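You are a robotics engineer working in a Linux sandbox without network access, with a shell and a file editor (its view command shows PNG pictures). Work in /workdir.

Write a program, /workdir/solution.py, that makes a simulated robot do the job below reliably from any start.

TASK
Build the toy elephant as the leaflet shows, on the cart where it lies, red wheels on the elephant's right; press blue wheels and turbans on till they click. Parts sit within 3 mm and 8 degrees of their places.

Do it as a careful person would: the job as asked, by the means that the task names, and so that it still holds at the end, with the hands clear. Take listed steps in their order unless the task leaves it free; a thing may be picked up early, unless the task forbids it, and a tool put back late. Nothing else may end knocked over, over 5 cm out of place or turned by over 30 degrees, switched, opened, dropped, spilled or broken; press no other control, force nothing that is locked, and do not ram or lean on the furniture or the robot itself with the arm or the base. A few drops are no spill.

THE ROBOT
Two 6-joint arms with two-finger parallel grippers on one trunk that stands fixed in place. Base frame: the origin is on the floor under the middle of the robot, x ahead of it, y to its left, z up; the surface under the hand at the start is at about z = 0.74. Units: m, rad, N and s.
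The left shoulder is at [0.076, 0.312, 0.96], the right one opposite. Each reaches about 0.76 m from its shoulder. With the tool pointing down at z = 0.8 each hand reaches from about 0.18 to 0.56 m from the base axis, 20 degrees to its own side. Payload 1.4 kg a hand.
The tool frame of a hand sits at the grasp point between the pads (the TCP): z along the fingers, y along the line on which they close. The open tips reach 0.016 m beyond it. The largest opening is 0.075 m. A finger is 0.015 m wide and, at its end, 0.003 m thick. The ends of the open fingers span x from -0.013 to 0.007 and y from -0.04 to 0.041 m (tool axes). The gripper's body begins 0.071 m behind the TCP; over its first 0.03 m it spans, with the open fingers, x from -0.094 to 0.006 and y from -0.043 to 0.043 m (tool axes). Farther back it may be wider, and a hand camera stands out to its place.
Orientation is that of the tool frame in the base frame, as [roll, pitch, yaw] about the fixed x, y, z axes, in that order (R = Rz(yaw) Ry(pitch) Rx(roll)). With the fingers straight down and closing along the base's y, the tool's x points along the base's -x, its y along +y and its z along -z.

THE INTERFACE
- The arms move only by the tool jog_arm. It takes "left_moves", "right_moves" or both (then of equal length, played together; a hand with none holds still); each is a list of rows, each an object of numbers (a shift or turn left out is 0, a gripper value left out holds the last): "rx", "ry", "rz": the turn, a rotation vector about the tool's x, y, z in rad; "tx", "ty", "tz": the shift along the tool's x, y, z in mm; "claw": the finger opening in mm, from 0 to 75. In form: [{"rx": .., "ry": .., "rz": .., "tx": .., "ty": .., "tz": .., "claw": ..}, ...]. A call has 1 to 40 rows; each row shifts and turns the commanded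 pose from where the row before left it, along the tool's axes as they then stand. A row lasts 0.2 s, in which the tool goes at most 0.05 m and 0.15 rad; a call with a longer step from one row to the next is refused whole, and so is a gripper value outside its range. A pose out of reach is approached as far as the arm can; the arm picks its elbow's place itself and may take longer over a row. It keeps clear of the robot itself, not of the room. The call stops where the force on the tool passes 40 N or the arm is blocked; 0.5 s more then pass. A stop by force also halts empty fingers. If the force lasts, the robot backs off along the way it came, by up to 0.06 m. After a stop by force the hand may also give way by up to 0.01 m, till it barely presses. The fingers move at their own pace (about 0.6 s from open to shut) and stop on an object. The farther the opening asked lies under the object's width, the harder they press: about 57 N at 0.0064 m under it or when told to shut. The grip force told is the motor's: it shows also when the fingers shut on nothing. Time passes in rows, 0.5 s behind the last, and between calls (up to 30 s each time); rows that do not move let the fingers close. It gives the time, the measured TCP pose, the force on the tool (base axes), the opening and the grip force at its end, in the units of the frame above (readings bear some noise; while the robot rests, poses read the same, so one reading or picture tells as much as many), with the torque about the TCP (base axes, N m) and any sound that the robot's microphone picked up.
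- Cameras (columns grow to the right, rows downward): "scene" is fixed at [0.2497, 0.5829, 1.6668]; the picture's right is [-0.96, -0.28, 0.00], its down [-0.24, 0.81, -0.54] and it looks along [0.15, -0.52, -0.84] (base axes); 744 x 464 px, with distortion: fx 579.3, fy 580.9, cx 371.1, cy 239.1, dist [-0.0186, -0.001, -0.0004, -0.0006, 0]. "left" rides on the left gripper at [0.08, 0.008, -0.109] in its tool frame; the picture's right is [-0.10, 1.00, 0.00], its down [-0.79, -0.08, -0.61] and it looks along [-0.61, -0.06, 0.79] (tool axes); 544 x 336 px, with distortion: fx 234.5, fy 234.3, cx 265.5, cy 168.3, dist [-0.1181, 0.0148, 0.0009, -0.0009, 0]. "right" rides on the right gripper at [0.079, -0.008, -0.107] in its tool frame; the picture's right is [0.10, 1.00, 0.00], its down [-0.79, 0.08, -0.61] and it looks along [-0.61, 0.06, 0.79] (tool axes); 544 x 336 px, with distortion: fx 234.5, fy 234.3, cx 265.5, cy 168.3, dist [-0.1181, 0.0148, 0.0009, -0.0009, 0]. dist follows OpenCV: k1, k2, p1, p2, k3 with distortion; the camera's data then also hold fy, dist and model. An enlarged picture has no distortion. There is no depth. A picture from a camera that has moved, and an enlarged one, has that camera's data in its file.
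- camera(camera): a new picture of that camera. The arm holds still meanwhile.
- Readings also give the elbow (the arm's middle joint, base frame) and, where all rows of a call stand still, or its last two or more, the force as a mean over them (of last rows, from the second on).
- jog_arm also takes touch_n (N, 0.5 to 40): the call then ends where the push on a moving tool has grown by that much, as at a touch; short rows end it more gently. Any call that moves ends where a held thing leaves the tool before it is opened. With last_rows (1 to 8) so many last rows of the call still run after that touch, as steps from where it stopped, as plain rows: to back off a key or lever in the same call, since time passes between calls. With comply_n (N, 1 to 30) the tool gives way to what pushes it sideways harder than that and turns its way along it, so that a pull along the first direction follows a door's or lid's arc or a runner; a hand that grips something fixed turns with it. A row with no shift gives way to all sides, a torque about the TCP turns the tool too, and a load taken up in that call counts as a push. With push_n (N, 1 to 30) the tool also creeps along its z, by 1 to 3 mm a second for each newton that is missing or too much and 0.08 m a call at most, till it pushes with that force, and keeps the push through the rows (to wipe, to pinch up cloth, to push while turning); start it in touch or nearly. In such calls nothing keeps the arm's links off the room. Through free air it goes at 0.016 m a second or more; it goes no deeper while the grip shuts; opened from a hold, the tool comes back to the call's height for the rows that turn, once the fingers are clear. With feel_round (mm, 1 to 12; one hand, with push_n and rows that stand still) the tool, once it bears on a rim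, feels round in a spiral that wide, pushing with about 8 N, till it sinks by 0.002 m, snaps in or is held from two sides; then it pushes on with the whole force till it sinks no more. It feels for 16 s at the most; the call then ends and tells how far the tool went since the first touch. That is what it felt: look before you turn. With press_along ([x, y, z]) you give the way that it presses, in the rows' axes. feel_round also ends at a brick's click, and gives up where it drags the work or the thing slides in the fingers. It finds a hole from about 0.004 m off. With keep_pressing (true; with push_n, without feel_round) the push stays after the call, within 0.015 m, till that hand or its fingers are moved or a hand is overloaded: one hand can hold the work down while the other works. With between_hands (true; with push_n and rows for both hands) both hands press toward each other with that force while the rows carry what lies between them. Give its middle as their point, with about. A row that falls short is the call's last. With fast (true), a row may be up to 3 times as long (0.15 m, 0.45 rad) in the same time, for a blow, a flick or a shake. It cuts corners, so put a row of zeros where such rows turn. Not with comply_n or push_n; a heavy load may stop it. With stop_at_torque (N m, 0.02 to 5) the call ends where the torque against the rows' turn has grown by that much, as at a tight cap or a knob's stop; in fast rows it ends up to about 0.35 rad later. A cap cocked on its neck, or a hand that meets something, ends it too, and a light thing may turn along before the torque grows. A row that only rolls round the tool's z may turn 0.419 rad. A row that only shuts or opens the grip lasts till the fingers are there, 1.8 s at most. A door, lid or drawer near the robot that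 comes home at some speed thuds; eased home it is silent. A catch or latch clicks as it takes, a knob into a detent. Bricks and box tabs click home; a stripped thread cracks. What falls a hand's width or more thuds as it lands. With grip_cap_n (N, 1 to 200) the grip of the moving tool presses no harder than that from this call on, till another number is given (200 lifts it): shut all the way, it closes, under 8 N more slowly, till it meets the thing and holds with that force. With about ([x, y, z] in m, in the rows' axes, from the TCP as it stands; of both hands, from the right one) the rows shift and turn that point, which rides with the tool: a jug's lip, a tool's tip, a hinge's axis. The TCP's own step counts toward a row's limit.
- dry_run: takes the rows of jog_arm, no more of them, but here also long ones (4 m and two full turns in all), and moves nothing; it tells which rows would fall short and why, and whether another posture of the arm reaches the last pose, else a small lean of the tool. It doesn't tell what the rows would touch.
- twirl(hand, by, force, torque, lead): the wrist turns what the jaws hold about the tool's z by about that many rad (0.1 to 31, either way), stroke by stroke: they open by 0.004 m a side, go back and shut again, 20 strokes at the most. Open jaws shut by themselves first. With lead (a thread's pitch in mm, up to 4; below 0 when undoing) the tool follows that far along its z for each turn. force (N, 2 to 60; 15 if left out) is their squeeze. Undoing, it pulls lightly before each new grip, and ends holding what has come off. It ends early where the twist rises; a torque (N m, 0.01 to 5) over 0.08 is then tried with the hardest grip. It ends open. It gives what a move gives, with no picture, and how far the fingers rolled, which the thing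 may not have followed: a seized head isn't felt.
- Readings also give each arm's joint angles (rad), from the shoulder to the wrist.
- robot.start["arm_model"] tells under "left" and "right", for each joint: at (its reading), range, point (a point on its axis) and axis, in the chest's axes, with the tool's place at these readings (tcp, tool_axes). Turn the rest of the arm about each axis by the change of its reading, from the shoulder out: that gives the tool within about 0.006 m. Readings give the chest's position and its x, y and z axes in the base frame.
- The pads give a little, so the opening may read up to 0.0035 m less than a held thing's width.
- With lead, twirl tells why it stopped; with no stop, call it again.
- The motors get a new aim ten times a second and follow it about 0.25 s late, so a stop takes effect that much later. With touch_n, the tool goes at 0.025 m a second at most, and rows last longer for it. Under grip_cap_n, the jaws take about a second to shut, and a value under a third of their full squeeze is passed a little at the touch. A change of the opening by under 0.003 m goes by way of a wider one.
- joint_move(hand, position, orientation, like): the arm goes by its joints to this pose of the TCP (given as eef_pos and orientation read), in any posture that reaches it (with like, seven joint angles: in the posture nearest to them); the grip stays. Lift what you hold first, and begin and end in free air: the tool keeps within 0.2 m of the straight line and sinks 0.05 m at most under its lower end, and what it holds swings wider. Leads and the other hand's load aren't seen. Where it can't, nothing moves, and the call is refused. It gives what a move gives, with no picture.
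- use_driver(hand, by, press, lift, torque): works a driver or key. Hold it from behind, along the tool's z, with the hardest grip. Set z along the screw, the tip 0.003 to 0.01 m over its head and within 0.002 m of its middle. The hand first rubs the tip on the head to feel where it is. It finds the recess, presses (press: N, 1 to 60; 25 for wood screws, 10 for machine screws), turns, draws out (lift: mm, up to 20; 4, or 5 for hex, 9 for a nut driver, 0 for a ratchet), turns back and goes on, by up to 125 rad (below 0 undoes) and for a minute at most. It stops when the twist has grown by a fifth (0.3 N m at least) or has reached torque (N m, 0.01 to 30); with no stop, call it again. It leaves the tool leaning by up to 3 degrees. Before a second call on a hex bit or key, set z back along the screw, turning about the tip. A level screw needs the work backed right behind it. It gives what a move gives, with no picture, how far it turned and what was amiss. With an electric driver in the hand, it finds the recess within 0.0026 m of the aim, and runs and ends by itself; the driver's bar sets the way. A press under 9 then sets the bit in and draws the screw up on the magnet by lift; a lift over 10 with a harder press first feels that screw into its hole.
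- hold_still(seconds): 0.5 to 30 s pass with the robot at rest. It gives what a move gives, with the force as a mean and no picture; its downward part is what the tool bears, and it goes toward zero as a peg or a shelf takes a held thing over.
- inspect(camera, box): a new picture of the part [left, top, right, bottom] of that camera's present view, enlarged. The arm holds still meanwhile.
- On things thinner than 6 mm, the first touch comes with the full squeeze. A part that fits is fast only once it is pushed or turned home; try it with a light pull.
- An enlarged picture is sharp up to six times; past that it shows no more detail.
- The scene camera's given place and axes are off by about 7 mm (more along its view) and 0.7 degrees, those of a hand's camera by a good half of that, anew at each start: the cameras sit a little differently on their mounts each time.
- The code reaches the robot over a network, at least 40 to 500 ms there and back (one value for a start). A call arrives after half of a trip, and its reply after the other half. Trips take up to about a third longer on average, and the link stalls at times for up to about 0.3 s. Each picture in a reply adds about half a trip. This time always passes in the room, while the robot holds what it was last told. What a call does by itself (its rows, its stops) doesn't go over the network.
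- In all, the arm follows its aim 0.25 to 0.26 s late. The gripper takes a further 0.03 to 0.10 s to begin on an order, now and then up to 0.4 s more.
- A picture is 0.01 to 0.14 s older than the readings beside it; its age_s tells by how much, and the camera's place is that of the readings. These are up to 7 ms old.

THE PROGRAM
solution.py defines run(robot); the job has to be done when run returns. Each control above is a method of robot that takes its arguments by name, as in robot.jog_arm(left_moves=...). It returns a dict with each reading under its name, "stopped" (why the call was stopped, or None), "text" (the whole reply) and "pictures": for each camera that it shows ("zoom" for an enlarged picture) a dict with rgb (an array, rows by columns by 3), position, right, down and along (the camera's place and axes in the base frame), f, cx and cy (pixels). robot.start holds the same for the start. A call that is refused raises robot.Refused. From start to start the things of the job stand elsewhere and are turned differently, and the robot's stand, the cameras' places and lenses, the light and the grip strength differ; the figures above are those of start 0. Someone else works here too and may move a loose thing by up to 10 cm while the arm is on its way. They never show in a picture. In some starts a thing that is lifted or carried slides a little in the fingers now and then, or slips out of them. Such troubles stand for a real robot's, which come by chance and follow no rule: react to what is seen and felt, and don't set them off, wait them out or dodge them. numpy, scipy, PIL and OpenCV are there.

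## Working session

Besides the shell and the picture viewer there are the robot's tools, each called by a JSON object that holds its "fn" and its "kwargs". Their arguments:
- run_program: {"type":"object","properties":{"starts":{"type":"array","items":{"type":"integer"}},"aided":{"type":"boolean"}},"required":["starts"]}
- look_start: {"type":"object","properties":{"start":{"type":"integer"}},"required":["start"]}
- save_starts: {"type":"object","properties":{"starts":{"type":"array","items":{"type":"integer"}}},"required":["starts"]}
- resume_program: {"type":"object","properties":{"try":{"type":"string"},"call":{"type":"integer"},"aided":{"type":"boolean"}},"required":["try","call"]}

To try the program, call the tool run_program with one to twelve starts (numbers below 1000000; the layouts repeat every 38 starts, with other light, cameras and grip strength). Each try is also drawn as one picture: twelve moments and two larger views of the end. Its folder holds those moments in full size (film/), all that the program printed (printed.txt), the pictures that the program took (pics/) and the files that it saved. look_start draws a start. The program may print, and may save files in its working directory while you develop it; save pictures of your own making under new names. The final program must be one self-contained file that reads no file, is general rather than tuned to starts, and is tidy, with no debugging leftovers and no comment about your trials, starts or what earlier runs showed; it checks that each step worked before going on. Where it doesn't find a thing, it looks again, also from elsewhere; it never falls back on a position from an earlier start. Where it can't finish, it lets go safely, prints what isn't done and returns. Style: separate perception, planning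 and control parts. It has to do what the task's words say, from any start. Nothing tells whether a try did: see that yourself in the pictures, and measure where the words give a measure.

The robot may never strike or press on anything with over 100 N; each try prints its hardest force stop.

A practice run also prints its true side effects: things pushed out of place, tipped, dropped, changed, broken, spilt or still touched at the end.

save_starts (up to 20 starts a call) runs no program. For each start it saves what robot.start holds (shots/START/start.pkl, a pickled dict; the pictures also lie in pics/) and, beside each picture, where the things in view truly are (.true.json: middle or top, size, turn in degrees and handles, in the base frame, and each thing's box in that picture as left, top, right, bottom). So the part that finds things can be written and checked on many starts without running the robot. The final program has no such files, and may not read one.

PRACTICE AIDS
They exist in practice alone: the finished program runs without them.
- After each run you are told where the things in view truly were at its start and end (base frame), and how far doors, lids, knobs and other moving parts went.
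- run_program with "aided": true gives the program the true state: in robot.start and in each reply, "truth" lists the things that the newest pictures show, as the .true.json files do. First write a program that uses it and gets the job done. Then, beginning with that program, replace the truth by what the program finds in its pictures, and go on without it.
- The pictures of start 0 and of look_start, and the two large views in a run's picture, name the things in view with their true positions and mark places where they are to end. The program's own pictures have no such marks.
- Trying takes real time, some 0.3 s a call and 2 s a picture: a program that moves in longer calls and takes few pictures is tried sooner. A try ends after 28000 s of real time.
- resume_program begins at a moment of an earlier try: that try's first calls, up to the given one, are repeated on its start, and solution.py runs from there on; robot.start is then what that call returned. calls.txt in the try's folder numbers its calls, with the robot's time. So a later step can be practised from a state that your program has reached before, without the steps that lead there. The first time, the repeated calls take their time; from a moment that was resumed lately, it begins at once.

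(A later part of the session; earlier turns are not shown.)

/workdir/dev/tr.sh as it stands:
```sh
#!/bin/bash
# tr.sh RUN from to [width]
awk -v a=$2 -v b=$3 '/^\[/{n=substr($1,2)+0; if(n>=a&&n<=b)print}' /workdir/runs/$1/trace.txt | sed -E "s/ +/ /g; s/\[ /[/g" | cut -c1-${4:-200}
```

{"fn": "run_program", "kwargs": {"starts": [199,200,201,202,203,205,206,208,209,237,233,232]}}

```text
start 199: the program ran to its end; ended at 1254 s after 806 calls; force stops 0; side effects: none; picture: runs/037_start199/film.png
truly, at the start (base frame, m): red wheel with axle middle [0.268, 0.28, 0.768], turned -69.0 degrees; red wheel with axle middle [0.348, 0.28, 0.768], turned -69.0 degrees; wooden elephant middle [0.511, 0.308, 0.791], turned -120.0 degrees; elephant ears middle [0.483, -0.107, 0.77], turned -90.0 degrees; red saddle middle [0.514, 0.158, 0.76], turned 89.0 degrees; yellow seat middle [0.19, 0.35, 0.751], turned 85.0 degrees; toy parasol middle [0.492, -0.272, 0.776], turned 44.0 degrees; blue rider middle [0.411, -0.067, 0.764], turned -173.0 degrees; green guard middle [0.283, 0.017, 0.762], turned -33.0 degrees; blue rider middle [0.539, 0.016, 0.764], turned -72.0 degrees; green guard middle [0.411, -0.279, 0.762], turned -161.0 degrees; blue wheel middle [0.268, -0.07, 0.768], turned 180.0 degrees; blue wheel middle [0.348, -0.07, 0.768], turned 180.0 degrees; orange turban middle [0.396, 0.202, 0.748], turned -102.0 degrees; orange turban middle [0.295, -0.231, 0.748], turned -13.0 degrees; pine toy cart middle [0.383, 0.08, 0.776], turned 180.0 degrees
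truly, at the end (base frame, m): red wheel with axle middle [0.463, 0.078, 0.767], turned -1.0 degrees; red wheel with axle middle [0.302, 0.079, 0.767], turned 0.0 degrees; wooden elephant middle [0.361, 0.08, 0.839], turned 179.0 degrees; elephant ears middle [0.332, 0.08, 0.866], turned -91.0 degrees; red saddle middle [0.386, 0.079, 0.862], turned 179.0 degrees; yellow seat middle [0.386, 0.08, 0.893], turned 179.0 degrees; toy parasol middle [0.387, 0.08, 0.943], turned -123.0 degrees; blue rider middle [0.409, 0.079, 0.916], turned 142.0 degrees; green guard middle [0.495, 0.078, 0.805], turned 56.0 degrees; blue rider middle [0.364, 0.08, 0.916], turned -102.0 degrees; green guard middle [0.27, 0.081, 0.805], turned 78.0 degrees; blue wheel middle [0.462, 0.04, 0.767], turned 179.0 degrees; blue wheel middle [0.302, 0.041, 0.767], turned 0.0 degrees; orange turban middle [0.409, 0.079, 0.942], turned -72.0 degrees; orange turban middle [0.364, 0.08, 0.942], turned -59.0 degrees; gilt spire middle [0.223, -0.48, 0.76], turned -90.0 degrees
[806] ## The elephant is built.

start 200: the program ran to its end; ended at 1454 s after 933 calls; force stops 0; side effects: none; picture: runs/037_start200/film.png
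truly, at the start (base frame, m): red wheel with axle middle [0.268, 0.38, 0.768], turned -69.0 degrees; red wheel with axle middle [0.348, 0.38, 0.768], turned -69.0 degrees; wooden elephant middle [0.489, 0.344, 0.791], turned 2.0 degrees; elephant ears middle [0.483, -0.007, 0.77], turned -90.0 degrees; red saddle middle [0.294, 0.49, 0.76], turned -48.0 degrees; yellow seat middle [0.519, 0.442, 0.751], turned -83.0 degrees; toy parasol middle [0.561, 0.056, 0.776], turned 91.0 degrees; blue rider middle [0.367, -0.106, 0.764], turned 25.0 degrees; green guard middle [0.269, 0.079, 0.762], turned 7.0 degrees; blue rider middle [0.442, -0.195, 0.764], turned -77.0 degrees; green guard middle [0.535, -0.068, 0.762], turned -39.0 degrees; blue wheel middle [0.268, 0.03, 0.768], turned 180.0 degrees; blue wheel middle [0.348, 0.03, 0.768], turned 180.0 degrees; orange turban middle [0.312, 0.089, 0.748], turned -124.0 degrees; orange turban middle [0.426, 0.021, 0.748], turned -102.0 degrees; pine toy cart middle [0.383, 0.18, 0.776], turned 180.0 degrees
truly, at the end (base frame, m): red wheel with axle middle [0.463, 0.178, 0.767], turned 0.0 degrees; red wheel with axle middle [0.303, 0.178, 0.767], turned 0.0 degrees; wooden elephant middle [0.362, 0.179, 0.839], turned 180.0 degrees; elephant ears middle [0.333, 0.179, 0.866], turned -90.0 degrees; red saddle middle [0.387, 0.179, 0.862], turned 180.0 degrees; yellow seat middle [0.388, 0.179, 0.893], turned 0.0 degrees; toy parasol middle [0.388, 0.178, 0.943], turned -152.0 degrees; blue rider middle [0.411, 0.178, 0.916], turned -79.0 degrees; green guard middle [0.497, 0.179, 0.805], turned -17.0 degrees; blue rider middle [0.365, 0.179, 0.916], turned 14.0 degrees; green guard middle [0.271, 0.18, 0.805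], turned -149.0 degrees; blue wheel middle [0.463, 0.14, 0.767], turned 0.0 degrees; blue wheel middle [0.303, 0.14, 0.767], turned 180.0 degrees; orange turban middle [0.365, 0.179, 0.942], turned 130.0 degrees; orange turban middle [0.411, 0.178, 0.942], turned -176.0 degrees; green altar block middle [0.233, -0.52, 0.753], turned -86.0 degrees
[933] ## The elephant is built.

start 201: the program ran to its end; ended at 1599 s after 965 calls; force stops 0; side effects: none; picture: runs/037_start201/film.png
truly, at the start (base frame, m): red wheel with axle middle [0.318, 0.28, 0.768], turned -69.0 degrees; red wheel with axle middle [0.398, 0.28, 0.768], turned -69.0 degrees; wooden elephant middle [0.587, 0.361, 0.791], turned 167.0 degrees; elephant ears middle [0.533, -0.107, 0.77], turned -90.0 degrees; red saddle middle [0.465, 0.348, 0.76], turned -86.0 degrees; yellow seat middle [0.264, 0.167, 0.751], turned -87.0 degrees; toy parasol middle [0.344, -0.184, 0.776], turned 180.0 degrees; blue rider middle [0.369, 0.006, 0.764], turned 0.0 degrees; green guard middle [0.392, -0.277, 0.762], turned -56.0 degrees; blue rider middle [0.624, -0.14, 0.764], turned -155.0 degrees; green guard middle [0.486, -0.007, 0.762], turned 6.0 degrees; blue wheel middle [0.318, -0.07, 0.768], turned 180.0 degrees; blue wheel middle [0.398, -0.07, 0.768], turned 180.0 degrees; orange turban middle [0.656, -0.237, 0.748], turned -49.0 degrees; orange turban middle [0.237, -0.2, 0.748], turned -177.0 degrees; pine toy cart middle [0.433, 0.08, 0.776], turned 180.0 degrees
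truly, at the end (base frame, m): red wheel with axle middle [0.513, 0.079, 0.767], turned 1.0 degrees; red wheel with axle middle [0.353, 0.078, 0.767], turned -179.0 degrees; wooden elephant middle [0.412, 0.08, 0.839], turned -179.0 degrees; elephant ears middle [0.384, 0.079, 0.866], turned -89.0 degrees; red saddle middle [0.438, 0.08, 0.862], turned 1.0 degrees; yellow seat middle [0.438, 0.08, 0.893], turned 0.0 degrees; toy parasol middle [0.437, 0.08, 0.943], turned 22.0 degrees; green guard middle [0.32, 0.079, 0.805], turned -130.0 degrees; blue rider middle [0.415, 0.08, 0.916], turned -125.0 degrees; green guard middle [0.546, 0.081, 0.805], turned 34.0 degrees; blue wheel middle [0.354, 0.04, 0.767], turned -179.0 degrees; blue wheel middle [0.514, 0.041, 0.767], turned -180.0 degrees; orange turban middle [0.415, 0.08, 0.942], turned -22.0 degrees; pine toy cart middle [0.433, 0.08, 0.776], turned -179.0 degrees; gilt spire middle [0.273, -0.48, 0.76], turned -90.0 degrees; green altar block middle [0.283, -0.62, 0.753], turned -86.0 degrees
[697] ## Setback at the parasol: it doesn't sit in its place
[842] ## Setback at the front guard: the guard sits badly in the hand
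[965] ## The elephant is built.

start 202: the program ran to its end; ended at 1488 s after 876 calls; force stops 0; side effects: none; picture: runs/037_start202/film.png
truly, at the start (base frame, m): red wheel with axle middle [0.318, 0.23, 0.768], turned -69.0 degrees; red wheel with axle middle [0.398, 0.23, 0.768], turned -69.0 degrees; wooden elephant middle [0.545, 0.261, 0.791], turned 175.0 degrees; elephant ears middle [0.533, -0.157, 0.77], turned -90.0 degrees; red saddle middle [0.523, 0.111, 0.76], turned -91.0 degrees; yellow seat middle [0.24, 0.097, 0.751], turned 132.0 degrees; toy parasol middle [0.48, -0.058, 0.776], turned 94.0 degrees; blue rider middle [0.414, -0.266, 0.764], turned 145.0 degrees; green guard middle [0.494, -0.216, 0.762], turned 132.0 degrees; blue rider middle [0.24, -0.083, 0.764], turned -120.0 degrees; green guard middle [0.365, -0.203, 0.762], turned 127.0 degrees; blue wheel middle [0.318, -0.12, 0.768], turned 180.0 degrees; blue wheel middle [0.398, -0.12, 0.768], turned 180.0 degrees; orange turban middle [0.239, -0.004, 0.748], turned -157.0 degrees; orange turban middle [0.592, -0.084, 0.748], turned -92.0 degrees; pine toy cart middle [0.433, 0.03, 0.776], turned 180.0 degrees
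truly, at the end (base frame, m): red wheel with axle middle [0.353, 0.028, 0.767], turned -179.0 degrees; red wheel with axle middle [0.513, 0.029, 0.767], turned 1.0 degrees; wooden elephant middle [0.411, 0.03, 0.839], turned -180.0 degrees; elephant ears middle [0.383, 0.03, 0.866], turned -90.0 degrees; red saddle middle [0.436, 0.03, 0.862], turned -180.0 degrees; yellow seat middle [0.437, 0.029, 0.893], turned 180.0 degrees; toy parasol middle [0.436, 0.03, 0.943], turned -164.0 degrees; blue rider middle [0.414, 0.029, 0.916], turned 111.0 degrees; green guard middle [0.32, 0.029, 0.805], turned -96.0 degrees; blue rider middle [0.46, 0.029, 0.916], turned -73.0 degrees; green guard middle [0.546, 0.03, 0.805], turned 124.0 degrees; blue wheel middle [0.353, -0.01, 0.767], turned 2.0 degrees; blue wheel middle [0.513, -0.011, 0.767], turned -180.0 degrees; orange turban middle [0.46, 0.029, 0.942], turned -81.0 degrees; orange turban middle [0.414, 0.029, 0.942], turned -97.0 degrees; gilt spire middle [0.273, -0.53, 0.76], turned -90.0 degrees
[723] ## Setback at the front guard: stopped in row 37 (right hand): the held thing left the tool; the commanded pose is now the measured one
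[778] ## Setback at the front guard: the guard isn't where it was
[801] ## Setback at the front guard: the guard isn't where it was
[876] ## The elephant is built.

start 203: the program ran to its end; ended at 1501 s after 947 calls; force stops 0; side effects: none; picture: runs/037_start203/film.png
truly, at the start (base frame, m): red wheel with axle middle [0.368, 0.28, 0.768], turned -69.0 degrees; red wheel with axle middle [0.448, 0.28, 0.768], turned -69.0 degrees; wooden elephant middle [0.573, 0.242, 0.791], turned -57.0 degrees; elephant ears middle [0.583, -0.107, 0.77], turned -90.0 degrees; red saddle middle [0.616, 0.419, 0.76], turned -18.0 degrees; yellow seat middle [0.348, 0.412, 0.751], turned -129.0 degrees; toy parasol middle [0.431, -0.116, 0.776], turned 101.0 degrees; blue rider middle [0.28, -0.165, 0.764], turned -29.0 degrees; green guard middle [0.285, -0.01, 0.762], turned 47.0 degrees; blue rider middle [0.388, -0.215, 0.764], turned -20.0 degrees; green guard middle [0.513, -0.171, 0.762], turned -176.0 degrees; blue wheel middle [0.368, -0.07, 0.768], turned 180.0 degrees; blue wheel middle [0.448, -0.07, 0.768], turned 180.0 degrees; orange turban middle [0.593, -0.252, 0.748], turned 117.0 degrees; orange turban middle [0.271, -0.086, 0.748], turned 33.0 degrees; gilt spire middle [0.323, -0.48, 0.76], turned -90.0 degrees
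truly, at the end (base frame, m): red wheel with axle middle [0.563, 0.079, 0.767], turned 0.0 degrees; red wheel with axle middle [0.403, 0.078, 0.767], turned 0.0 degrees; wooden elephant middle [0.462, 0.08, 0.839], turned 180.0 degrees; elephant ears middle [0.434, 0.079, 0.866], turned -90.0 degrees; red saddle middle [0.487, 0.079, 0.862], turned 0.0 degrees; yellow seat middle [0.487, 0.08, 0.893], turned 180.0 degrees; toy parasol middle [0.487, 0.083, 0.944], turned 177.0 degrees; blue rider middle [0.465, 0.08, 0.916], turned -14.0 degrees; green guard middle [0.596, 0.08, 0.805], turned 77.0 degrees; blue rider middle [0.509, 0.08, 0.916], turned 9.0 degrees; green guard middle [0.37, 0.079, 0.805], turned -140.0 degrees; blue wheel middle [0.403, 0.04, 0.767], turned 180.0 degrees; blue wheel middle [0.563, 0.041, 0.767], turned 0.0 degrees; orange turban middle [0.465, 0.08, 0.942], turned 79.0 degrees; gilt spire middle [0.323, -0.48, 0.76], turned -90.0 degrees; pine toy cart middle [0.483, 0.079, 0.776], turned -180.0 degrees
[728] ## Setback at the parasol: it doesn't sit in its place
[820] ## Setback at the parasol: it doesn't sit in its place
[947] ## The elephant is built.

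start 205: the program ran to its end; ended at 1390 s after 875 calls; force stops 0; side effects: none; picture: runs/037_start205/film.png
truly, at the start (base frame, m): red wheel with axle middle [0.318, 0.38, 0.768], turned -69.0 degrees; red wheel with axle middle [0.398, 0.38, 0.768], turned -69.0 degrees; wooden elephant middle [0.552, 0.377, 0.791], turned -107.0 degrees; elephant ears middle [0.533, -0.007, 0.77], turned -90.0 degrees; red saddle middle [0.565, 0.525, 0.76], turned -19.0 degrees; yellow seat middle [0.244, 0.445, 0.751], turned 80.0 degrees; toy parasol middle [0.266, -0.117, 0.776], turned 37.0 degrees; blue rider middle [0.631, -0.095, 0.764], turned -106.0 degrees; green guard middle [0.474, 0.04, 0.762], turned 63.0 degrees; blue rider middle [0.344, 0.114, 0.764], turned 138.0 degrees; green guard middle [0.388, -0.119, 0.762], turned -44.0 degrees; blue wheel middle [0.318, 0.03, 0.768], turned -180.0 degrees; blue wheel middle [0.398, 0.03, 0.768], turned -180.0 degrees; orange turban middle [0.456, -0.022, 0.748], turned -16.0 degrees; orange turban middle [0.366, -0.068, 0.748], turned -14.0 degrees; pine toy cart middle [0.433, 0.18, 0.776], turned -180.0 degrees
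truly, at the end (base frame, m): red wheel with axle middle [0.513, 0.179, 0.767], turned 0.0 degrees; red wheel with axle middle [0.353, 0.179, 0.767], turned -180.0 degrees; wooden elephant middle [0.412, 0.18, 0.839], turned 180.0 degrees; elephant ears middle [0.383, 0.18, 0.866], turned -90.0 degrees; red saddle middle [0.437, 0.179, 0.862], turned 0.0 degrees; yellow seat middle [0.438, 0.179, 0.893], turned 0.0 degrees; toy parasol middle [0.438, 0.179, 0.943], turned 179.0 degrees; blue rider middle [0.461, 0.179, 0.916], turned 61.0 degrees; green guard middle [0.546, 0.18, 0.805], turned 47.0 degrees; blue rider middle [0.416, 0.179, 0.916], turned -42.0 degrees; green guard middle [0.32, 0.179, 0.805], turned 36.0 degrees; blue wheel middle [0.354, 0.141, 0.767], turned 179.0 degrees; blue wheel middle [0.513, 0.141, 0.767], turned 0.0 degrees; orange turban middle [0.461, 0.179, 0.942], turned 44.0 degrees; orange turban middle [0.416, 0.179, 0.942], turned 62.0 degrees; green altar block middle [0.283, -0.52, 0.753], turned -86.0 degrees
[875] ## The elephant is built.

start 206: the program ran to its end; ended at 1448 s after 855 calls; force stops 0; side effects: none; picture: runs/037_start206/film.png
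truly, at the start (base frame, m): red wheel with axle middle [0.268, 0.33, 0.768], turned -69.0 degrees; red wheel with axle middle [0.348, 0.33, 0.768], turned -69.0 degrees; wooden elephant middle [0.51, 0.448, 0.791], turned 79.0 degrees; elephant ears middle [0.483, -0.057, 0.77], turned -90.0 degrees; red saddle middle [0.3, 0.452, 0.76], turned 119.0 degrees; yellow seat middle [0.522, 0.216, 0.751], turned -63.0 degrees; toy parasol middle [0.302, -0.173, 0.776], turned 95.0 degrees; blue rider middle [0.188, 0.089, 0.764], turned 84.0 degrees; green guard middle [0.29, -0.236, 0.762], turned -131.0 degrees; blue rider middle [0.424, -0.138, 0.764], turned -142.0 degrees; green guard middle [0.219, -0.08, 0.762], turned -72.0 degrees; blue wheel middle [0.268, -0.02, 0.768], turned 180.0 degrees; blue wheel middle [0.348, -0.02, 0.768], turned 180.0 degrees; orange turban middle [0.424, 0.027, 0.748], turned 68.0 degrees; orange turban middle [0.272, -0.104, 0.748], turned -161.0 degrees; pine toy cart middle [0.383, 0.13, 0.776], turned 180.0 degrees
truly, at the end (base frame, m): red wheel with axle middle [0.304, 0.129, 0.767], turned 0.0 degrees; red wheel with axle middle [0.464, 0.129, 0.767], turned 1.0 degrees; wooden elephant middle [0.363, 0.13, 0.839], turned -180.0 degrees; elephant ears middle [0.334, 0.13, 0.866], turned -89.0 degrees; red saddle middle [0.388, 0.13, 0.862], turned -180.0 degrees; yellow seat middle [0.388, 0.13, 0.893], turned -1.0 degrees; toy parasol middle [0.389, 0.131, 0.943], turned -169.0 degrees; blue rider middle [0.411, 0.13, 0.916], turned -4.0 degrees; green guard middle [0.271, 0.13, 0.805], turned 105.0 degrees; blue rider middle [0.366, 0.131, 0.916], turned 159.0 degrees; green guard middle [0.497, 0.13, 0.805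], turned 92.0 degrees; blue wheel middle [0.304, 0.091, 0.767], turned 1.0 degrees; orange turban middle [0.411, 0.13, 0.942], turned 169.0 degrees; orange turban middle [0.366, 0.131, 0.942], turned -87.0 degrees; gilt spire middle [0.223, -0.43, 0.76], turned -90.0 degrees; green altar block middle [0.233, -0.57, 0.753], turned -86.0 degrees
[761] ## Setback at the front guard: the guard isn't seen in the hand
[855] ## The elephant is built.

start 208: the program ran to its end; ended at 1700 s after 889 calls; force stops 0; side effects: none; picture: runs/037_start208/film.png
truly, at the start (base frame, m): red wheel with axle middle [0.318, 0.18, 0.768], turned -69.0 degrees; red wheel with axle middle [0.398, 0.18, 0.768], turned -69.0 degrees; wooden elephant middle [0.642, 0.224, 0.791], turned -29.0 degrees; elephant ears middle [0.533, -0.207, 0.77], turned -90.0 degrees; red saddle middle [0.244, 0.298, 0.76], turned 105.0 degrees; yellow seat middle [0.345, 0.073, 0.751], turned -8.0 degrees; toy parasol middle [0.292, -0.24, 0.776], turned -123.0 degrees; blue rider middle [0.227, -0.085, 0.764], turned 48.0 degrees; green guard middle [0.268, -0.072, 0.762], turned 84.0 degrees; blue rider middle [0.343, -0.392, 0.764], turned 113.0 degrees; green guard middle [0.466, -0.387, 0.762], turned 74.0 degrees; blue wheel middle [0.318, -0.17, 0.768], turned 180.0 degrees; blue wheel middle [0.398, -0.17, 0.768], turned 180.0 degrees; orange turban middle [0.356, -0.102, 0.748], turned 103.0 degrees; orange turban middle [0.697, -0.335, 0.748], turned -156.0 degrees; pine toy cart middle [0.433, -0.02, 0.776], turned 180.0 degrees
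truly, at the end (base frame, m): red wheel with axle middle [0.353, -0.021, 0.767], turned 0.0 degrees; red wheel with axle middle [0.513, -0.021, 0.767], turned 0.0 degrees; wooden elephant middle [0.411, -0.021, 0.839], turned -180.0 degrees; elephant ears middle [0.382, -0.021, 0.866], turned -89.0 degrees; red saddle middle [0.437, -0.02, 0.862], turned -179.0 degrees; yellow seat middle [0.436, -0.02, 0.893], turned 0.0 degrees; toy parasol middle [0.436, -0.02, 0.943], turned -115.0 degrees; blue rider middle [0.458, -0.02, 0.916], turned 1.0 degrees; green guard middle [0.32, -0.02, 0.805], turned 130.0 degrees; blue rider middle [0.414, -0.02, 0.916], turned -54.0 degrees; green guard middle [0.546, -0.02, 0.805], turned 163.0 degrees; blue wheel middle [0.513, -0.059, 0.767], turned 0.0 degrees; blue wheel middle [0.353, -0.059, 0.767], turned 180.0 degrees; orange turban middle [0.414, -0.02, 0.942], turned 160.0 degrees; orange turban middle [0.458, -0.02, 0.942], turned -141.0 degrees; pine toy cart middle [0.433, -0.02, 0.776], turned -180.0 degrees
[889] ## The elephant is built.

start 209: the program ran to its end; ended at 1351 s after 905 calls; force stops 0; side effects: none; picture: runs/037_start209/film.png
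truly, at the start (base frame, m): red wheel with axle middle [0.318, 0.28, 0.768], turned -69.0 degrees; red wheel with axle middle [0.398, 0.28, 0.768], turned -69.0 degrees; wooden elephant middle [0.578, 0.238, 0.791], turned -73.0 degrees; elephant ears middle [0.533, -0.107, 0.77], turned -90.0 degrees; red saddle middle [0.232, 0.337, 0.76], turned 75.0 degrees; yellow seat middle [0.496, 0.214, 0.751], turned 71.0 degrees; toy parasol middle [0.511, -0.286, 0.776], turned 42.0 degrees; blue rider middle [0.25, -0.201, 0.764], turned 161.0 degrees; green guard middle [0.65, -0.203, 0.762], turned 43.0 degrees; blue rider middle [0.57, -0.096, 0.764], turned -47.0 degrees; green guard middle [0.38, -0.178, 0.762], turned -49.0 degrees; blue wheel middle [0.318, -0.07, 0.768], turned 180.0 degrees; blue wheel middle [0.398, -0.07, 0.768], turned 180.0 degrees; orange turban middle [0.254, -0.266, 0.748], turned 12.0 degrees; orange turban middle [0.366, 0.015, 0.748], turned -93.0 degrees; pine toy cart middle [0.433, 0.08, 0.776], turned 180.0 degrees
truly, at the end (base frame, m): red wheel with axle middle [0.512, 0.08, 0.767], turned 1.0 degrees; red wheel with axle middle [0.352, 0.078, 0.767], turned 1.0 degrees; wooden elephant middle [0.411, 0.079, 0.839], turned -180.0 degrees; elephant ears middle [0.383, 0.079, 0.866], turned -90.0 degrees; red saddle middle [0.437, 0.079, 0.862], turned 0.0 degrees; yellow seat middle [0.436, 0.079, 0.893], turned -180.0 degrees; toy parasol middle [0.436, 0.079, 0.943], turned 56.0 degrees; blue rider middle [0.459, 0.079, 0.916], turned 159.0 degrees; green guard middle [0.319, 0.079, 0.805], turned 88.0 degrees; blue rider middle [0.414, 0.079, 0.916], turned -16.0 degrees; green guard middle [0.545, 0.08, 0.805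], turned -63.0 degrees; blue wheel middle [0.353, 0.04, 0.767], turned -179.0 degrees; blue wheel middle [0.513, 0.042, 0.767], turned 2.0 degrees; orange turban middle [0.414, 0.079, 0.942], turned -16.0 degrees; orange turban middle [0.459, 0.079, 0.942], turned 56.0 degrees; pine toy cart middle [0.432, 0.08, 0.776], turned -179.0 degrees
[905] ## The elephant is built.

start 237: the program ran to its end; ended at 1253 s after 786 calls; force stops 0; side effects: none; picture: runs/037_start237/film.png
truly, at the start (base frame, m): red wheel with axle middle [0.268, 0.28, 0.768], turned -69.0 degrees; red wheel with axle middle [0.348, 0.28, 0.768], turned -69.0 degrees; wooden elephant middle [0.511, 0.308, 0.791], turned -120.0 degrees; elephant ears middle [0.483, -0.107, 0.77], turned -90.0 degrees; red saddle middle [0.514, 0.158, 0.76], turned 89.0 degrees; yellow seat middle [0.19, 0.35, 0.751], turned 85.0 degrees; toy parasol middle [0.492, -0.272, 0.776], turned 44.0 degrees; blue rider middle [0.411, -0.067, 0.764], turned -173.0 degrees; green guard middle [0.283, 0.017, 0.762], turned -33.0 degrees; blue rider middle [0.539, 0.016, 0.764], turned -72.0 degrees; green guard middle [0.411, -0.279, 0.762], turned -161.0 degrees; blue wheel middle [0.268, -0.07, 0.768], turned 180.0 degrees; blue wheel middle [0.348, -0.07, 0.768], turned 180.0 degrees; orange turban middle [0.396, 0.202, 0.748], turned -102.0 degrees; orange turban middle [0.295, -0.231, 0.748], turned -13.0 degrees; pine toy cart middle [0.383, 0.08, 0.776], turned 180.0 degrees
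truly, at the end (base frame, m): red wheel with axle middle [0.463, 0.079, 0.767], turned 0.0 degrees; red wheel with axle middle [0.303, 0.079, 0.767], turned 0.0 degrees; wooden elephant middle [0.361, 0.08, 0.839], turned 180.0 degrees; elephant ears middle [0.333, 0.079, 0.866], turned -90.0 degrees; red saddle middle [0.386, 0.08, 0.862], turned 180.0 degrees; yellow seat middle [0.387, 0.08, 0.893], turned 179.0 degrees; toy parasol middle [0.387, 0.08, 0.943], turned -112.0 degrees; blue rider middle [0.409, 0.079, 0.916], turned 138.0 degrees; green guard middle [0.496, 0.079, 0.805], turned 146.0 degrees; blue rider middle [0.364, 0.081, 0.916], turned -106.0 degrees; green guard middle [0.27, 0.08, 0.805], turned 49.0 degrees; blue wheel middle [0.303, 0.041, 0.767], turned 180.0 degrees; orange turban middle [0.409, 0.079, 0.942], turned -162.0 degrees; orange turban middle [0.364, 0.081, 0.942], turned -59.0 degrees; gilt spire middle [0.223, -0.48, 0.76], turned -90.0 degrees; green roof tier middle [0.298, -0.519, 0.748], turned -84.0 degrees
[786] ## The elephant is built.

start 233: the program ran to its end; ended at 1467 s after 958 calls; force stops 0; side effects: none; picture: runs/037_start233/film.png
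truly, at the start (base frame, m): red wheel with axle middle [0.318, 0.23, 0.768], turned -69.0 degrees; red wheel with axle middle [0.398, 0.23, 0.768], turned -69.0 degrees; wooden elephant middle [0.528, 0.266, 0.791], turned -7.0 degrees; elephant ears middle [0.533, -0.157, 0.77], turned -90.0 degrees; red saddle middle [0.235, 0.416, 0.76], turned 54.0 degrees; yellow seat middle [0.33, 0.365, 0.751], turned 4.0 degrees; toy parasol middle [0.577, -0.286, 0.776], turned 70.0 degrees; blue rider middle [0.579, -0.069, 0.764], turned -154.0 degrees; green guard middle [0.363, -0.228, 0.762], turned -144.0 degrees; blue rider middle [0.476, -0.164, 0.764], turned 13.0 degrees; green guard middle [0.247, -0.307, 0.762], turned 100.0 degrees; blue wheel middle [0.318, -0.12, 0.768], turned 180.0 degrees; blue wheel middle [0.398, -0.12, 0.768], turned 180.0 degrees; orange turban middle [0.506, -0.013, 0.748], turned -134.0 degrees; orange turban middle [0.313, -0.233, 0.748], turned 13.0 degrees; pine toy cart middle [0.433, 0.03, 0.776], turned 180.0 degrees
truly, at the end (base frame, m): red wheel with axle middle [0.512, 0.029, 0.767], turned 0.0 degrees; red wheel with axle middle [0.352, 0.029, 0.767], turned -180.0 degrees; wooden elephant middle [0.411, 0.03, 0.839], turned 180.0 degrees; elephant ears middle [0.382, 0.029, 0.866], turned -90.0 degrees; red saddle middle [0.436, 0.03, 0.862], turned 0.0 degrees; yellow seat middle [0.436, 0.03, 0.893], turned 0.0 degrees; toy parasol middle [0.435, 0.027, 0.944], turned 162.0 degrees; blue rider middle [0.459, 0.031, 0.916], turned -140.0 degrees; green guard middle [0.545, 0.029, 0.805], turned -177.0 degrees; blue rider middle [0.413, 0.03, 0.916], turned -17.0 degrees; green guard middle [0.319, 0.029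, 0.805], turned 145.0 degrees; blue wheel middle [0.352, -0.009, 0.767], turned -180.0 degrees; blue wheel middle [0.512, -0.009, 0.767], turned 180.0 degrees; orange turban middle [0.413, 0.03, 0.942], turned 62.0 degrees; pine toy cart middle [0.432, 0.03, 0.776], turned -180.0 degrees; gilt spire middle [0.273, -0.53, 0.76], turned -90.0 degrees
[424] ## Setback at the saddle: stopped in row 9 (left hand): the held thing left the tool; the commanded pose is now the measured one
[807] ## Setback at the parasol: it doesn't sit in its place
[958] ## The elephant is built.

start 232: the program ran to its end; ended at 1584 s after 981 calls; force stops 0; side effects: none; picture: runs/037_start232/film.png
truly, at the start (base frame, m): red wheel with axle middle [0.418, 0.33, 0.768], turned -69.0 degrees; red wheel with axle middle [0.498, 0.33, 0.768], turned -69.0 degrees; wooden elephant middle [0.627, 0.306, 0.791], turned -98.0 degrees; elephant ears middle [0.633, -0.057, 0.77], turned -90.0 degrees; red saddle middle [0.706, 0.375, 0.76], turned 94.0 degrees; yellow seat middle [0.473, 0.456, 0.751], turned 163.0 degrees; toy parasol middle [0.478, -0.138, 0.776], turned -104.0 degrees; blue rider middle [0.652, 0.028, 0.764], turned -98.0 degrees; green guard middle [0.341, 0.02, 0.762], turned -161.0 degrees; blue rider middle [0.35, -0.21, 0.764], turned -150.0 degrees; green guard middle [0.524, 0.029, 0.762], turned 73.0 degrees; blue wheel middle [0.418, -0.02, 0.768], turned 180.0 degrees; blue wheel middle [0.498, -0.02, 0.768], turned 180.0 degrees; orange turban middle [0.423, 0.185, 0.748], turned -142.0 degrees; orange turban middle [0.347, 0.106, 0.748], turned 5.0 degrees; red roof tier middle [0.448, -0.305, 0.748], turned -94.0 degrees
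truly, at the end (base frame, m): red wheel with axle middle [0.452, 0.129, 0.767], turned 0.0 degrees; red wheel with axle middle [0.612, 0.128, 0.767], turned 0.0 degrees; wooden elephant middle [0.511, 0.13, 0.839], turned 180.0 degrees; elephant ears middle [0.482, 0.131, 0.866], turned -90.0 degrees; red saddle middle [0.537, 0.13, 0.862], turned 0.0 degrees; yellow seat middle [0.536, 0.13, 0.893], turned -179.0 degrees; toy parasol middle [0.536, 0.13, 0.943], turned -27.0 degrees; blue rider middle [0.514, 0.131, 0.916], turned -81.0 degrees; green guard middle [0.646, 0.129, 0.805], turned 107.0 degrees; blue rider middle [0.559, 0.13, 0.916], turned -165.0 degrees; green guard middle [0.42, 0.131, 0.805], turned 163.0 degrees; blue wheel middle [0.452, 0.091, 0.767], turned 179.0 degrees; blue wheel middle [0.612, 0.09, 0.767], turned 0.0 degrees; orange turban middle [0.514, 0.131, 0.942], turned -5.0 degrees; orange turban middle [0.559, 0.13, 0.942], turned 81.0 degrees; pine toy cart middle [0.532, 0.13, 0.776], turned 180.0 degrees
[551] ## Setback at the seat: the seat isn't where it was
[981] ## The elephant is built.
```

```bash
cd /workdir; for r in runs/032_* runs/037_*; do echo "== $r"; grep -E "insert .* parasol|inspect -> parasol" $r/trace.txt | sed -E "s/ +/ /g; s/\[ /[/g" | cut -c1-150; done
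```

```text
== runs/032_start190
[706] insert <left c2.2 z[0.01, -0.94, -0.34] x[-0. -0.3 0.9] at[442. 91.9 945.7] o13> parasol
[724] inspect -> parasol 0.12 [0.2 -0.1 0. ] [0.3 -0.1 0. ]
[824] inspect -> parasol 0.10 [0. -0.2 0.1] [0.1 -0. 0. ]
== runs/032_start191
[684] insert <right c2.4 z[0.03, 0.99, 0.17] x[0. 0.2 -1. ] at[487.7 120.1 963. ] o74> parasol
[702] inspect -> parasol 0.02 [-0.1 0. 0. ] [0.1 0.1 -0. ]
[819] inspect -> parasol 0.07 [-0.3 0.2 -0.1] [0.2 0.1 0. ]
== runs/032_start192
[652] insert <right c2.0 z[-0.0, 1.0, -0.01] x[0. -0. -1.] at[434.7 74.5 964.8] o74> parasol
[678] inspect -> parasol 0.22 [-0. -0.5 0.1] [0.2 0.2 -0. ]
[778] inspect -> parasol 0.22 [-0.1 -0.5 -0.1] [0.1 0.1 -0. ]
== runs/032_start193
[720] insert <left c3.2 z[0.0, -0.94, -0.35] x[0. -0.3 0.9] at[442.5 84.4 926.7] o13> parasol
[748] inspect -> parasol 1.14 [-0.1 -0.1 -0. ] [-3.4 1.9 -0. ]
[778] inspect -> parasol 1.12 [-0.2 -0.3 0. ] [-3.7 1.9 0. ]
[802] insert <left c0.1 z[0.3, -0.16, -0.94] x[-0.8 0.5 -0.3] at[440.1 81.4 970.6] o74> parasol
[821] inspect -> parasol 0.10 [-0.3 0. 0.3] [-0.1 0.4 0. ]
[924] inspect -> parasol 0.08 [-0. -0.3 0.1] [-0.1 0.2 0. ]
== runs/032_start194
[813] insert <left c2.8 z[0.02, -0.94, -0.35] x[0. -0.3 0.9] at[539.6 143.9 940.7] o13> parasol
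[832] inspect -> parasol 0.30 [0.5 -0.3 0.3] [0.1 0.2 -0. ]
[933] inspect -> parasol 0.27 [0.5 -0.1 0.2] [0.2 0.2 -0. ]
== runs/032_start195
[708] insert <right c2.3 z[0.51, 0.86, 0.0] x[0. -0. -1.] at[433.3 27.4 957.8] o74> parasol
[738] inspect -> parasol 0.77 [0.1 0.1 0.5] [1. -2.5 0. ]
[754] inspect -> parasol 0.76 [0.1 -0. 0. ] [1.1 -2.3 0. ]
[922] inspect -> parasol 0.82 [0.1 -0. 0.1] [1.3 -2.6 0. ]
[982] inspect -> parasol 0.88 [0.2 -0. 0. ] [1.4 -2.8 0. ]
== runs/032_start196
[627] insert <left c2.3 z[-0.01, -0.94, -0.34] x[-0. -0.3 0.9] at[437. 93.6 943.8] o13> parasol
[657] inspect -> parasol 1.38 [0.2 -0.3 0.3] [-4.7 -1.9 0. ]
[677] inspect -> parasol 1.34 [0.2 -0.4 0.3] [-4.7 -1.8 0. ]
[699] insert <left c0.1 z[0.3, -0.18, -0.94] x[-0.8 0.5 -0.3] at[435.6 82.8 971.3] o74> parasol
[718] inspect -> parasol 0.11 [-0.2 0.4 -0.2] [0.3 0. 0. ]
[822] inspect -> parasol 0.05 [-0.2 0.4 -0.1] [0.3 0.1 -0. ]
== runs/032_start197
[674] insert <right c4.7 z[-0.01, 1.0, -0.0] x[0. -0. -1.] at[477.4 -27.1 918.4] o13> parasol
[693] inspect -> parasol 0.17 [0.4 -0.3 -0.1] [-0.1 0.1 -0. ]
[803] inspect -> parasol 0.19 [0.4 -0.1 -0.2] [-0.2 0.1 0. ]
== runs/032_start198
[628] insert <right c2.3 z[0.47, 0.88, 0.0] x[0. 0. -1.] at[382.8 123.7 958.7] o74> parasol
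[648] inspect -> parasol 0.20 [0.4 -0.4 -0.1] [0.1 0. 0. ]
[746] inspect -> parasol 0.23 [0.5 -0.1 -0.1] [0.1 0.2 -0. ]
== runs/032_start199
== runs/032_start204
[823] insert <right c2.4 z[0.26, 0.95, 0.18] x[0.1 0.2 -1. ] at[542.7 72.6 962.7] o74> parasol
[844] inspect -> parasol 0.10 [-0.3 0.5 -0.1] [0.4 0.1 0. ]
[938] inspect -> parasol 0.06 [-0.3 0.4 0.1] [0.4 0.2 0. ]
== runs/032_start207
[714] insert <right c2.0 z[0.02, 1.0, -0.0] x[0. -0. -1.] at[535.3 74. 965.2] o74> parasol
[733] inspect -> parasol 0.12 [-0.1 -0. 0.1] [0.3 0.3 -0. ]
[841] inspect -> parasol 0.14 [-0.3 -0. 0.2] [0.3 0.3 0. ]
== runs/037_start199
[684] insert <right c2.0 z[-0.22, 0.98, -0.0] x[0. -0. -1.] at[386.3 69.1 964.9] o74> parasol
[703] inspect -> parasol 0.14 [0.4 -0.1 -0. ] [0. -0. 0.]
[804] inspect -> parasol 0.14 [0.3 -0.2 -0.1] [0.1 0. 0. ]
== runs/037_start200
[775] insert <right c2.0 z[-0.25, 0.97, -0.01] x[-0. -0. -1.] at[400.6 180.2 965.8] o74> parasol
[798] inspect -> parasol 0.32 [0.3 -1.2 0. ] [-0.3 0. -0. ]
[931] inspect -> parasol 0.31 [0.3 -0.9 -0.2] [-0.1 0.1 -0. ]
== runs/037_start201
[670] insert <left c2.7 z[-0.01, -0.94, -0.34] x[-0. -0.3 0.9] at[433.3 88.1 943.7] o13> parasol
[697] inspect -> parasol 1.15 [-0.3 -0. 0.3] [0.1 4.2 0. ]
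[725] inspect -> parasol 1.13 [-0.3 0.1 0.2] [0.1 4.1 0. ]
[749] insert <left c0.2 z[0.08, -0.33, -0.94] x[-0.2 0.9 -0.3] at[432.7 80.4 970.8] o74> parasol
[766] inspect -> parasol 0.04 [-0.2 -0. -0. ] [-0.1 0. -0. ]
[885] inspect -> parasol 0.02 [-0.1 -0. 0.1] [-0. 0.1 -0. ]
[959] inspect -> parasol 0.04 [0. 0.1 0.1] [0. 0.1 0. ]
== runs/037_start202
[630] insert <right c4.4 z[0.0, 1.0, -0.01] x[0. -0. -1.] at[435.7 22.3 918.5] o13> parasol
[656] inspect -> parasol 0.19 [-0.3 0.6 0.2] [0.1 0.2 -0. ]
[734] inspect -> parasol 0.16 [-0.3 0.6 0.1] [0.2 0.4 -0. ]
[793] inspect -> parasol 0.15 [-0.3 0.7 0.1] [0.3 0.4 -0. ]
[815] inspect -> parasol 0.15 [-0.4 0.7 0.1] [0.3 0.4 -0. ]
[874] inspect -> parasol 0.16 [-0.3 0.7 0.2] [0.3 0.3 0. ]
== runs/037_start203
[700] insert <right c3.1 z[0.25, 0.95, 0.17] x[0. 0.2 -1. ] at[481.5 76.1 963.3] o74> parasol
[728] inspect -> parasol 0.97 [-0.3 -0.1 0.3] [-2.3 2.7 -0. ]
[748] inspect -> parasol 0.99 [-0.3 -0.1 0.1] [-2.2 2.8 -0. ]
[781] insert <left c0.2 z[0.51, -0.01, -0.86] x[-0.9 -0. -0.5] at[479.7 83.5 973.6] o74> parasol
[820] inspect -> parasol 0.84 [-0.2 -0.3 0. ] [-3.1 0.7 -0. ]
[835] inspect -> parasol 0.83 [-0.2 -0.2 -0.1] [-2.9 0.8 -0. ]
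[944] inspect -> parasol 0.91 [-0.3 -0.3 -0.3] [-3.3 1.1 -0. ]
== runs/037_start205
[749] insert <right c2.4 z[0.01, 0.99, 0.16] x[0. 0.2 -1. ] at[439.1 175.5 963.3] o74> parasol
[772] inspect -> parasol 0.18 [0.3 -0.3 -0.1] [-0.1 0.3 -0. ]
[873] inspect -> parasol 0.19 [0.4 -0.1 -0.1] [0.1 0.1 -0. ]
== runs/037_start206
[633] insert <right c2.0 z[-0.24, 0.97, 0.0] x[0. 0. -1.] at[390. 123.2 966.1] o74> parasol
[652] inspect -> parasol 0.13 [0.2 0. 0.1] [0.1 0.3 -0. ]
[798] inspect -> parasol 0.13 [0.2 0.1 -0.1] [0.3 0.1 0. ]
[853] inspect -> parasol 0.13 [0.1 0.1 -0.1] [0.2 0.3 -0. ]
== runs/037_start208
[765] insert <right c4.7 z[0.01, 1.0, -0.01] x[-0. -0. -1.] at[427.2 -27.5 917.8] o13> parasol
[780] inspect -> parasol 0.12 [-0.4 -0.1 -0. ] [0.1 0.1 -0. ]
[885] inspect -> parasol 0.06 [-0.2 -0.2 0. ] [-0.1 0.1 0. ]
== runs/037_start209
[687] insert <right c2.8 z[0.26, 0.95, 0.17] x[0. 0.2 -1. ] at[439.1 75.1 963.6] o74> parasol
[717] inspect -> parasol 0.74 [0.4 -0.6 0.2] [-2.2 -2.3 -0. ]
[839] inspect -> parasol 1.02 [0.6 -0.3 0.2] [-2.2 -3.6 0. ]
[864] insert <left c0.1 z[0.35, -0.0, -0.94] x[-0.9 -0. -0.3] at[437.9 81.2 971.7] o74> parasol
[881] inspect -> parasol 0.10 [-0.3 0. -0.2] [0.2 0.1 0. ]
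[903] inspect -> parasol 0.10 [-0.3 0. -0.1] [0.2 0.1 0. ]
== runs/037_start232
[843] insert <left c2.8 z[-0.0, -0.94, -0.34] x[-0. -0.3 0.9] at[538.4 132.7 925.4] o18> parasol
[864] inspect -> parasol 0.06 [-0.1 0.1 -0. ] [0.3 0.1 0. ]
[977] inspect -> parasol 0.08 [-0.2 0.1 -0.2] [0.2 0.1 0. ]
== runs/037_start233
[780] insert <right c3.1 z[0.48, 0.86, 0.17] x[0.1 0.1 -1. ] at[426.6 31.2 964. ] o74> parasol
[807] inspect -> parasol 0.84 [0.4 -0. -0.1] [2.8 -0.7 0. ]
[832] inspect -> parasol 0.75 [0.4 0.2 -0.1] [2.7 -0.5 0. ]
[955] inspect -> parasol 0.79 [0.3 0.2 -0.1] [2.8 -0.9 0. ]
== runs/037_start237
[667] insert <right c2.0 z[0.02, 1.0, 0.0] x[-0. 0. -1.] at[387.2 70.2 965.6] o74> parasol
[687] inspect -> parasol 0.23 [0.2 0.6 -0. ] [0. 0.1 -0. ]
[784] inspect -> parasol 0.23 [0.1 0.6 0.1] [-0.1 0.1 -0. ]
```

```bash
cd /workdir; dev/tr.sh 037_start233 755 880 170 | grep -v "route\|view" | head -60
```

```text
[755] follow -> guard True r0.87x114 s0.83x97 / r0.88x114 s0.82x97 / r0.87x114 s0.78x96 err sd[0.15, 0.14, 0.13]
[758] follow -> guard True r0.89x120 l0.83x88 s0.86x100 / r0.88x120 l0.84x89 s0.86x100 / r0.88x120 l0.83x89 s0.84x100 err sd[0.1, 0.12, 0.07]
[758] next_carry parasol None .
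[758] next_carry -> <parasol 3.8 to parasol>
[758] take parasol <right c0.2 z[-0.06, -0.48, -0.88] x[-0.1 -0.9 0.5] at[437.2 -246.4 769.3] o74>
[764] follow -> parasol True r0.93x144 s0.89x148 l0.69x79 r0.93x115 / r0.93x144 s0.87x146 l0.71x77 r0.93x115 / r0.94x143 s0.88x149 l0.71x80 r0.93x116 err sd[0.13, 0.11, 0
[769] follow -> parasol True r0.90x143 s0.83x149 / r0.90x143 s0.86x150 err sd[0.15, 0.14, 0.07]
[774] follow -> parasol True r0.90x129 s0.89x120 / r0.88x130 s0.88x123 err sd[0.16, 0.17, 0.27] inhand[71.4 -0.2 -6.2][-0.985, 0.004, 0.171] w53.9
[774] bring <parasol 3.8 to parasol>
[780] follow -> parasol True r0.82x155 l0.81x131 s0.87x61 / r0.83x155 l0.81x131 s0.87x61 err sd[0.12, 0.19, 0.12] inhand[71.4 -0.3 -6.1][-0.985, 0.004, 0.17] w53.9
[780] insert <right c3.1 z[0.48, 0.86, 0.17] x[0.1 0.1 -1. ] at[426.6 31.2 964. ] o74> parasol
[784] follow -> parasol True r0.74x155 l0.74x75 s0.86x60 / r0.76x157 l0.76x75 s0.86x63 err sd[0.13, 0.15, 0.11] inhand[71.4 -0.3 -5.9][-0.986, 0.005, 0.169] w53.9
[784] settle -> None 21.0 d=24.3 lat[-0.1 0.7 -0. ] F[-1.1 -1.1 0.8]
[785] settle -> None 16.0 d=15.3 lat[0.4 -0.2 0. ] F[0.7 0.1 0.9]
[788] follow -> parasol True r0.72x147 l0.78x91 s0.84x60 / r0.70x145 l0.79x95 s0.83x63 err sd[0.15, 0.15, 0.12] inhand[71.4 -0.2 -5.8][-0.986, 0.005, 0.168] w53.9
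[788] settle -> None 14.5 d=15.6 lat[0.2 0. 0. ] F[0.7 0.1 0.9]
[790] stir -> None 0.0 d=-0.6 lat[-1.3 -1.5 0. ] F[0.6 0.1 0.6]
[790] feed -> True 0.0 d=-0.6 lat[-1.3 -1.5 0. ] F[0.6 0.1 0.6]
[791] settle -> None -0.6 d=-0.5 lat[0.3 0. 0. ] F[-0.2 -0.3 0.7]
[796] follow -> parasol True r0.73x160 l0.82x142 / r0.72x160 l0.81x143 err sd[0.21, 0.18, 0.14]
[802] follow -> parasol True l0.78x147 s0.83x150 l0.76x105 / l0.79x148 s0.84x148 l0.75x104 err sd[0.18, 0.17, 0.17]
[807] follow -> parasol True r0.87x159 r0.78x107 / r0.85x157 r0.79x107 err sd[0.17, 0.28, 0.22]
[807] inspect -> parasol 0.84 [0.4 -0. -0.1] [2.8 -0.7 0. ]
[807] ## Setback at the parasol: it doesn't sit in its place
[810] follow -> axle False err sd[0.6, 1.0, 0.6]
[813] follow -> axle True l0.87x45 l0.77x23 / l0.88x44 l0.77x23 err sd[0.3, 0.12, 0.3]
[813] inspect -> front axle 0.10 [-0. -0.2 -0.1] [-0.3 -0. 0.2]
[813] follow -> axle False err sd[0.6, 1.0, 0.6]
[816] follow -> axle True l0.91x160 l0.90x160 / l0.90x160 l0.91x160 err sd[0.18, 0.23, 0.27]
[816] inspect -> rear axle 0.36 [-0.4 0.6 0.6] [-0.4 -0. 0.1]
[817] follow -> elephant True s0.74x160 / s0.74x160 err sd[0.28, 0.33, 0.47]
[817] inspect -> elephant 0.19 [0. -0.1 0.6] [-0.2 -0.1 -0.4]
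[818] follow -> ears True s0.79x104 / s0.81x104 err sd[0.34, 0.5, 0.62]
[818] inspect -> ears 0.23 [0.2 -0.7 -0.2] [0. -0.1 -0.1]
[820] follow -> saddle True l0.90x159 s0.83x160 / l0.90x160 s0.77x155 err sd[0.12, 0.15, 0.14]
[820] inspect -> saddle 0.15 [-0.3 0.1 0.2] [-0.4 0. 0.1]
[822] follow -> seat True l0.59x110 s0.83x128 / l0.57x111 s0.83x126 err sd[0.08, 0.12, 0.08]
[822] inspect -> seat 0.18 [-0.4 0.4 -0. ] [0.3 -0.2 0.1]
[824] follow -> rider True l0.73x70 s0.79x65 / l0.75x69 s0.83x63 err sd[0.16, 0.22, 0.1]
[824] inspect -> rear rider 0.07 [-0.3 -0.2 -0.1] [-0.4 0.5 0. ]
[826] follow -> rider True l0.83x68 s0.72x53 / l0.82x68 s0.73x51 err sd[0.16, 0.21, 0.1]
[826] inspect -> front rider 0.26 [0.1 0.7 -0.3] [0.2 0.4 0. ]
[828] follow -> parasol True l0.67x98 s0.83x157 / l0.67x98 s0.82x156 err sd[0.15, 0.21, 0.14]
[832] follow -> parasol True l0.78x145 s0.83x152 l0.74x107 / l0.80x146 s0.84x153 l0.75x105 err sd[0.18, 0.16, 0.17]
[832] inspect -> parasol 0.75 [0.4 0.2 -0.1] [2.7 -0.5 0. ]
[832] ADVANCE rear guard t=1257 real=1949 cpu=220
[834] follow -> guard True s0.81x99 / s0.79x99 / s0.81x99 err sd[0.16, 0.16, 0.12]
[836] follow -> guard True l0.83x107 s0.87x99 / l0.84x109 s0.85x99 / l0.85x110 s0.84x100 err sd[0.13, 0.13, 0.08]
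[836] next_carry rear guard None .
[836] next_carry -> <guard 2.5 to rear guard>
[836] take guard <left c0.4 z[0.47, -0.44, -0.77] x[-0.6 0.5 -0.6] at[353.5 -217.2 768. ] o36>
[841] follow -> guard True l0.85x119 s0.87x72 l0.87x91 / l0.83x119 s0.88x75 l0.86x92 / l0.81x119 s0.82x75 l0.86x91 err sd[0.13, 0.12, 0.08]
[846] follow -> guard True l0.83x117 / l0.83x117 err sd[0.34, 0.31, 0.08]
[850] follow -> guard True l0.78x94 s0.81x27 / l0.77x96 s0.77x29 err sd[0.21, 0.21, 0.31] inhand[10.2 -0.1 26.4][-0.639, 0.0, -0.769] w16.2
[850] bring <guard 2.5 to rear guard>
[854] follow -> guard True l0.65x98 s0.78x61 / l0.63x99 s0.79x63 err sd[0.14, 0.19, 0.16] inhand[10.1 -0.1 26.5][-0.637, 0.0, -0.771] w16.2
[854] insert <left c1.3 z[0.17, -0.61, -0.77] x[-0.2 0.7 -0.6] at[536.6 45.8 810. ] o50> rear guard
[857] follow -> guard True l0.66x99 r0.79x66 / l0.64x100 r0.81x66 err sd[0.13, 0.19, 0.14] inhand[10.2 -0.1 26.4][-0.643, -0.001, -0.766] w16.2
[859] settle -> None 19.2 d=19.1 lat[0.5 -1.1 -0. ] F[-6.9 2.4 0. ]
[861] settle -> None 14.2 d=13.7 lat[-0.4 0.5 0. ] F[2.8 -1.4 -0.6]
```

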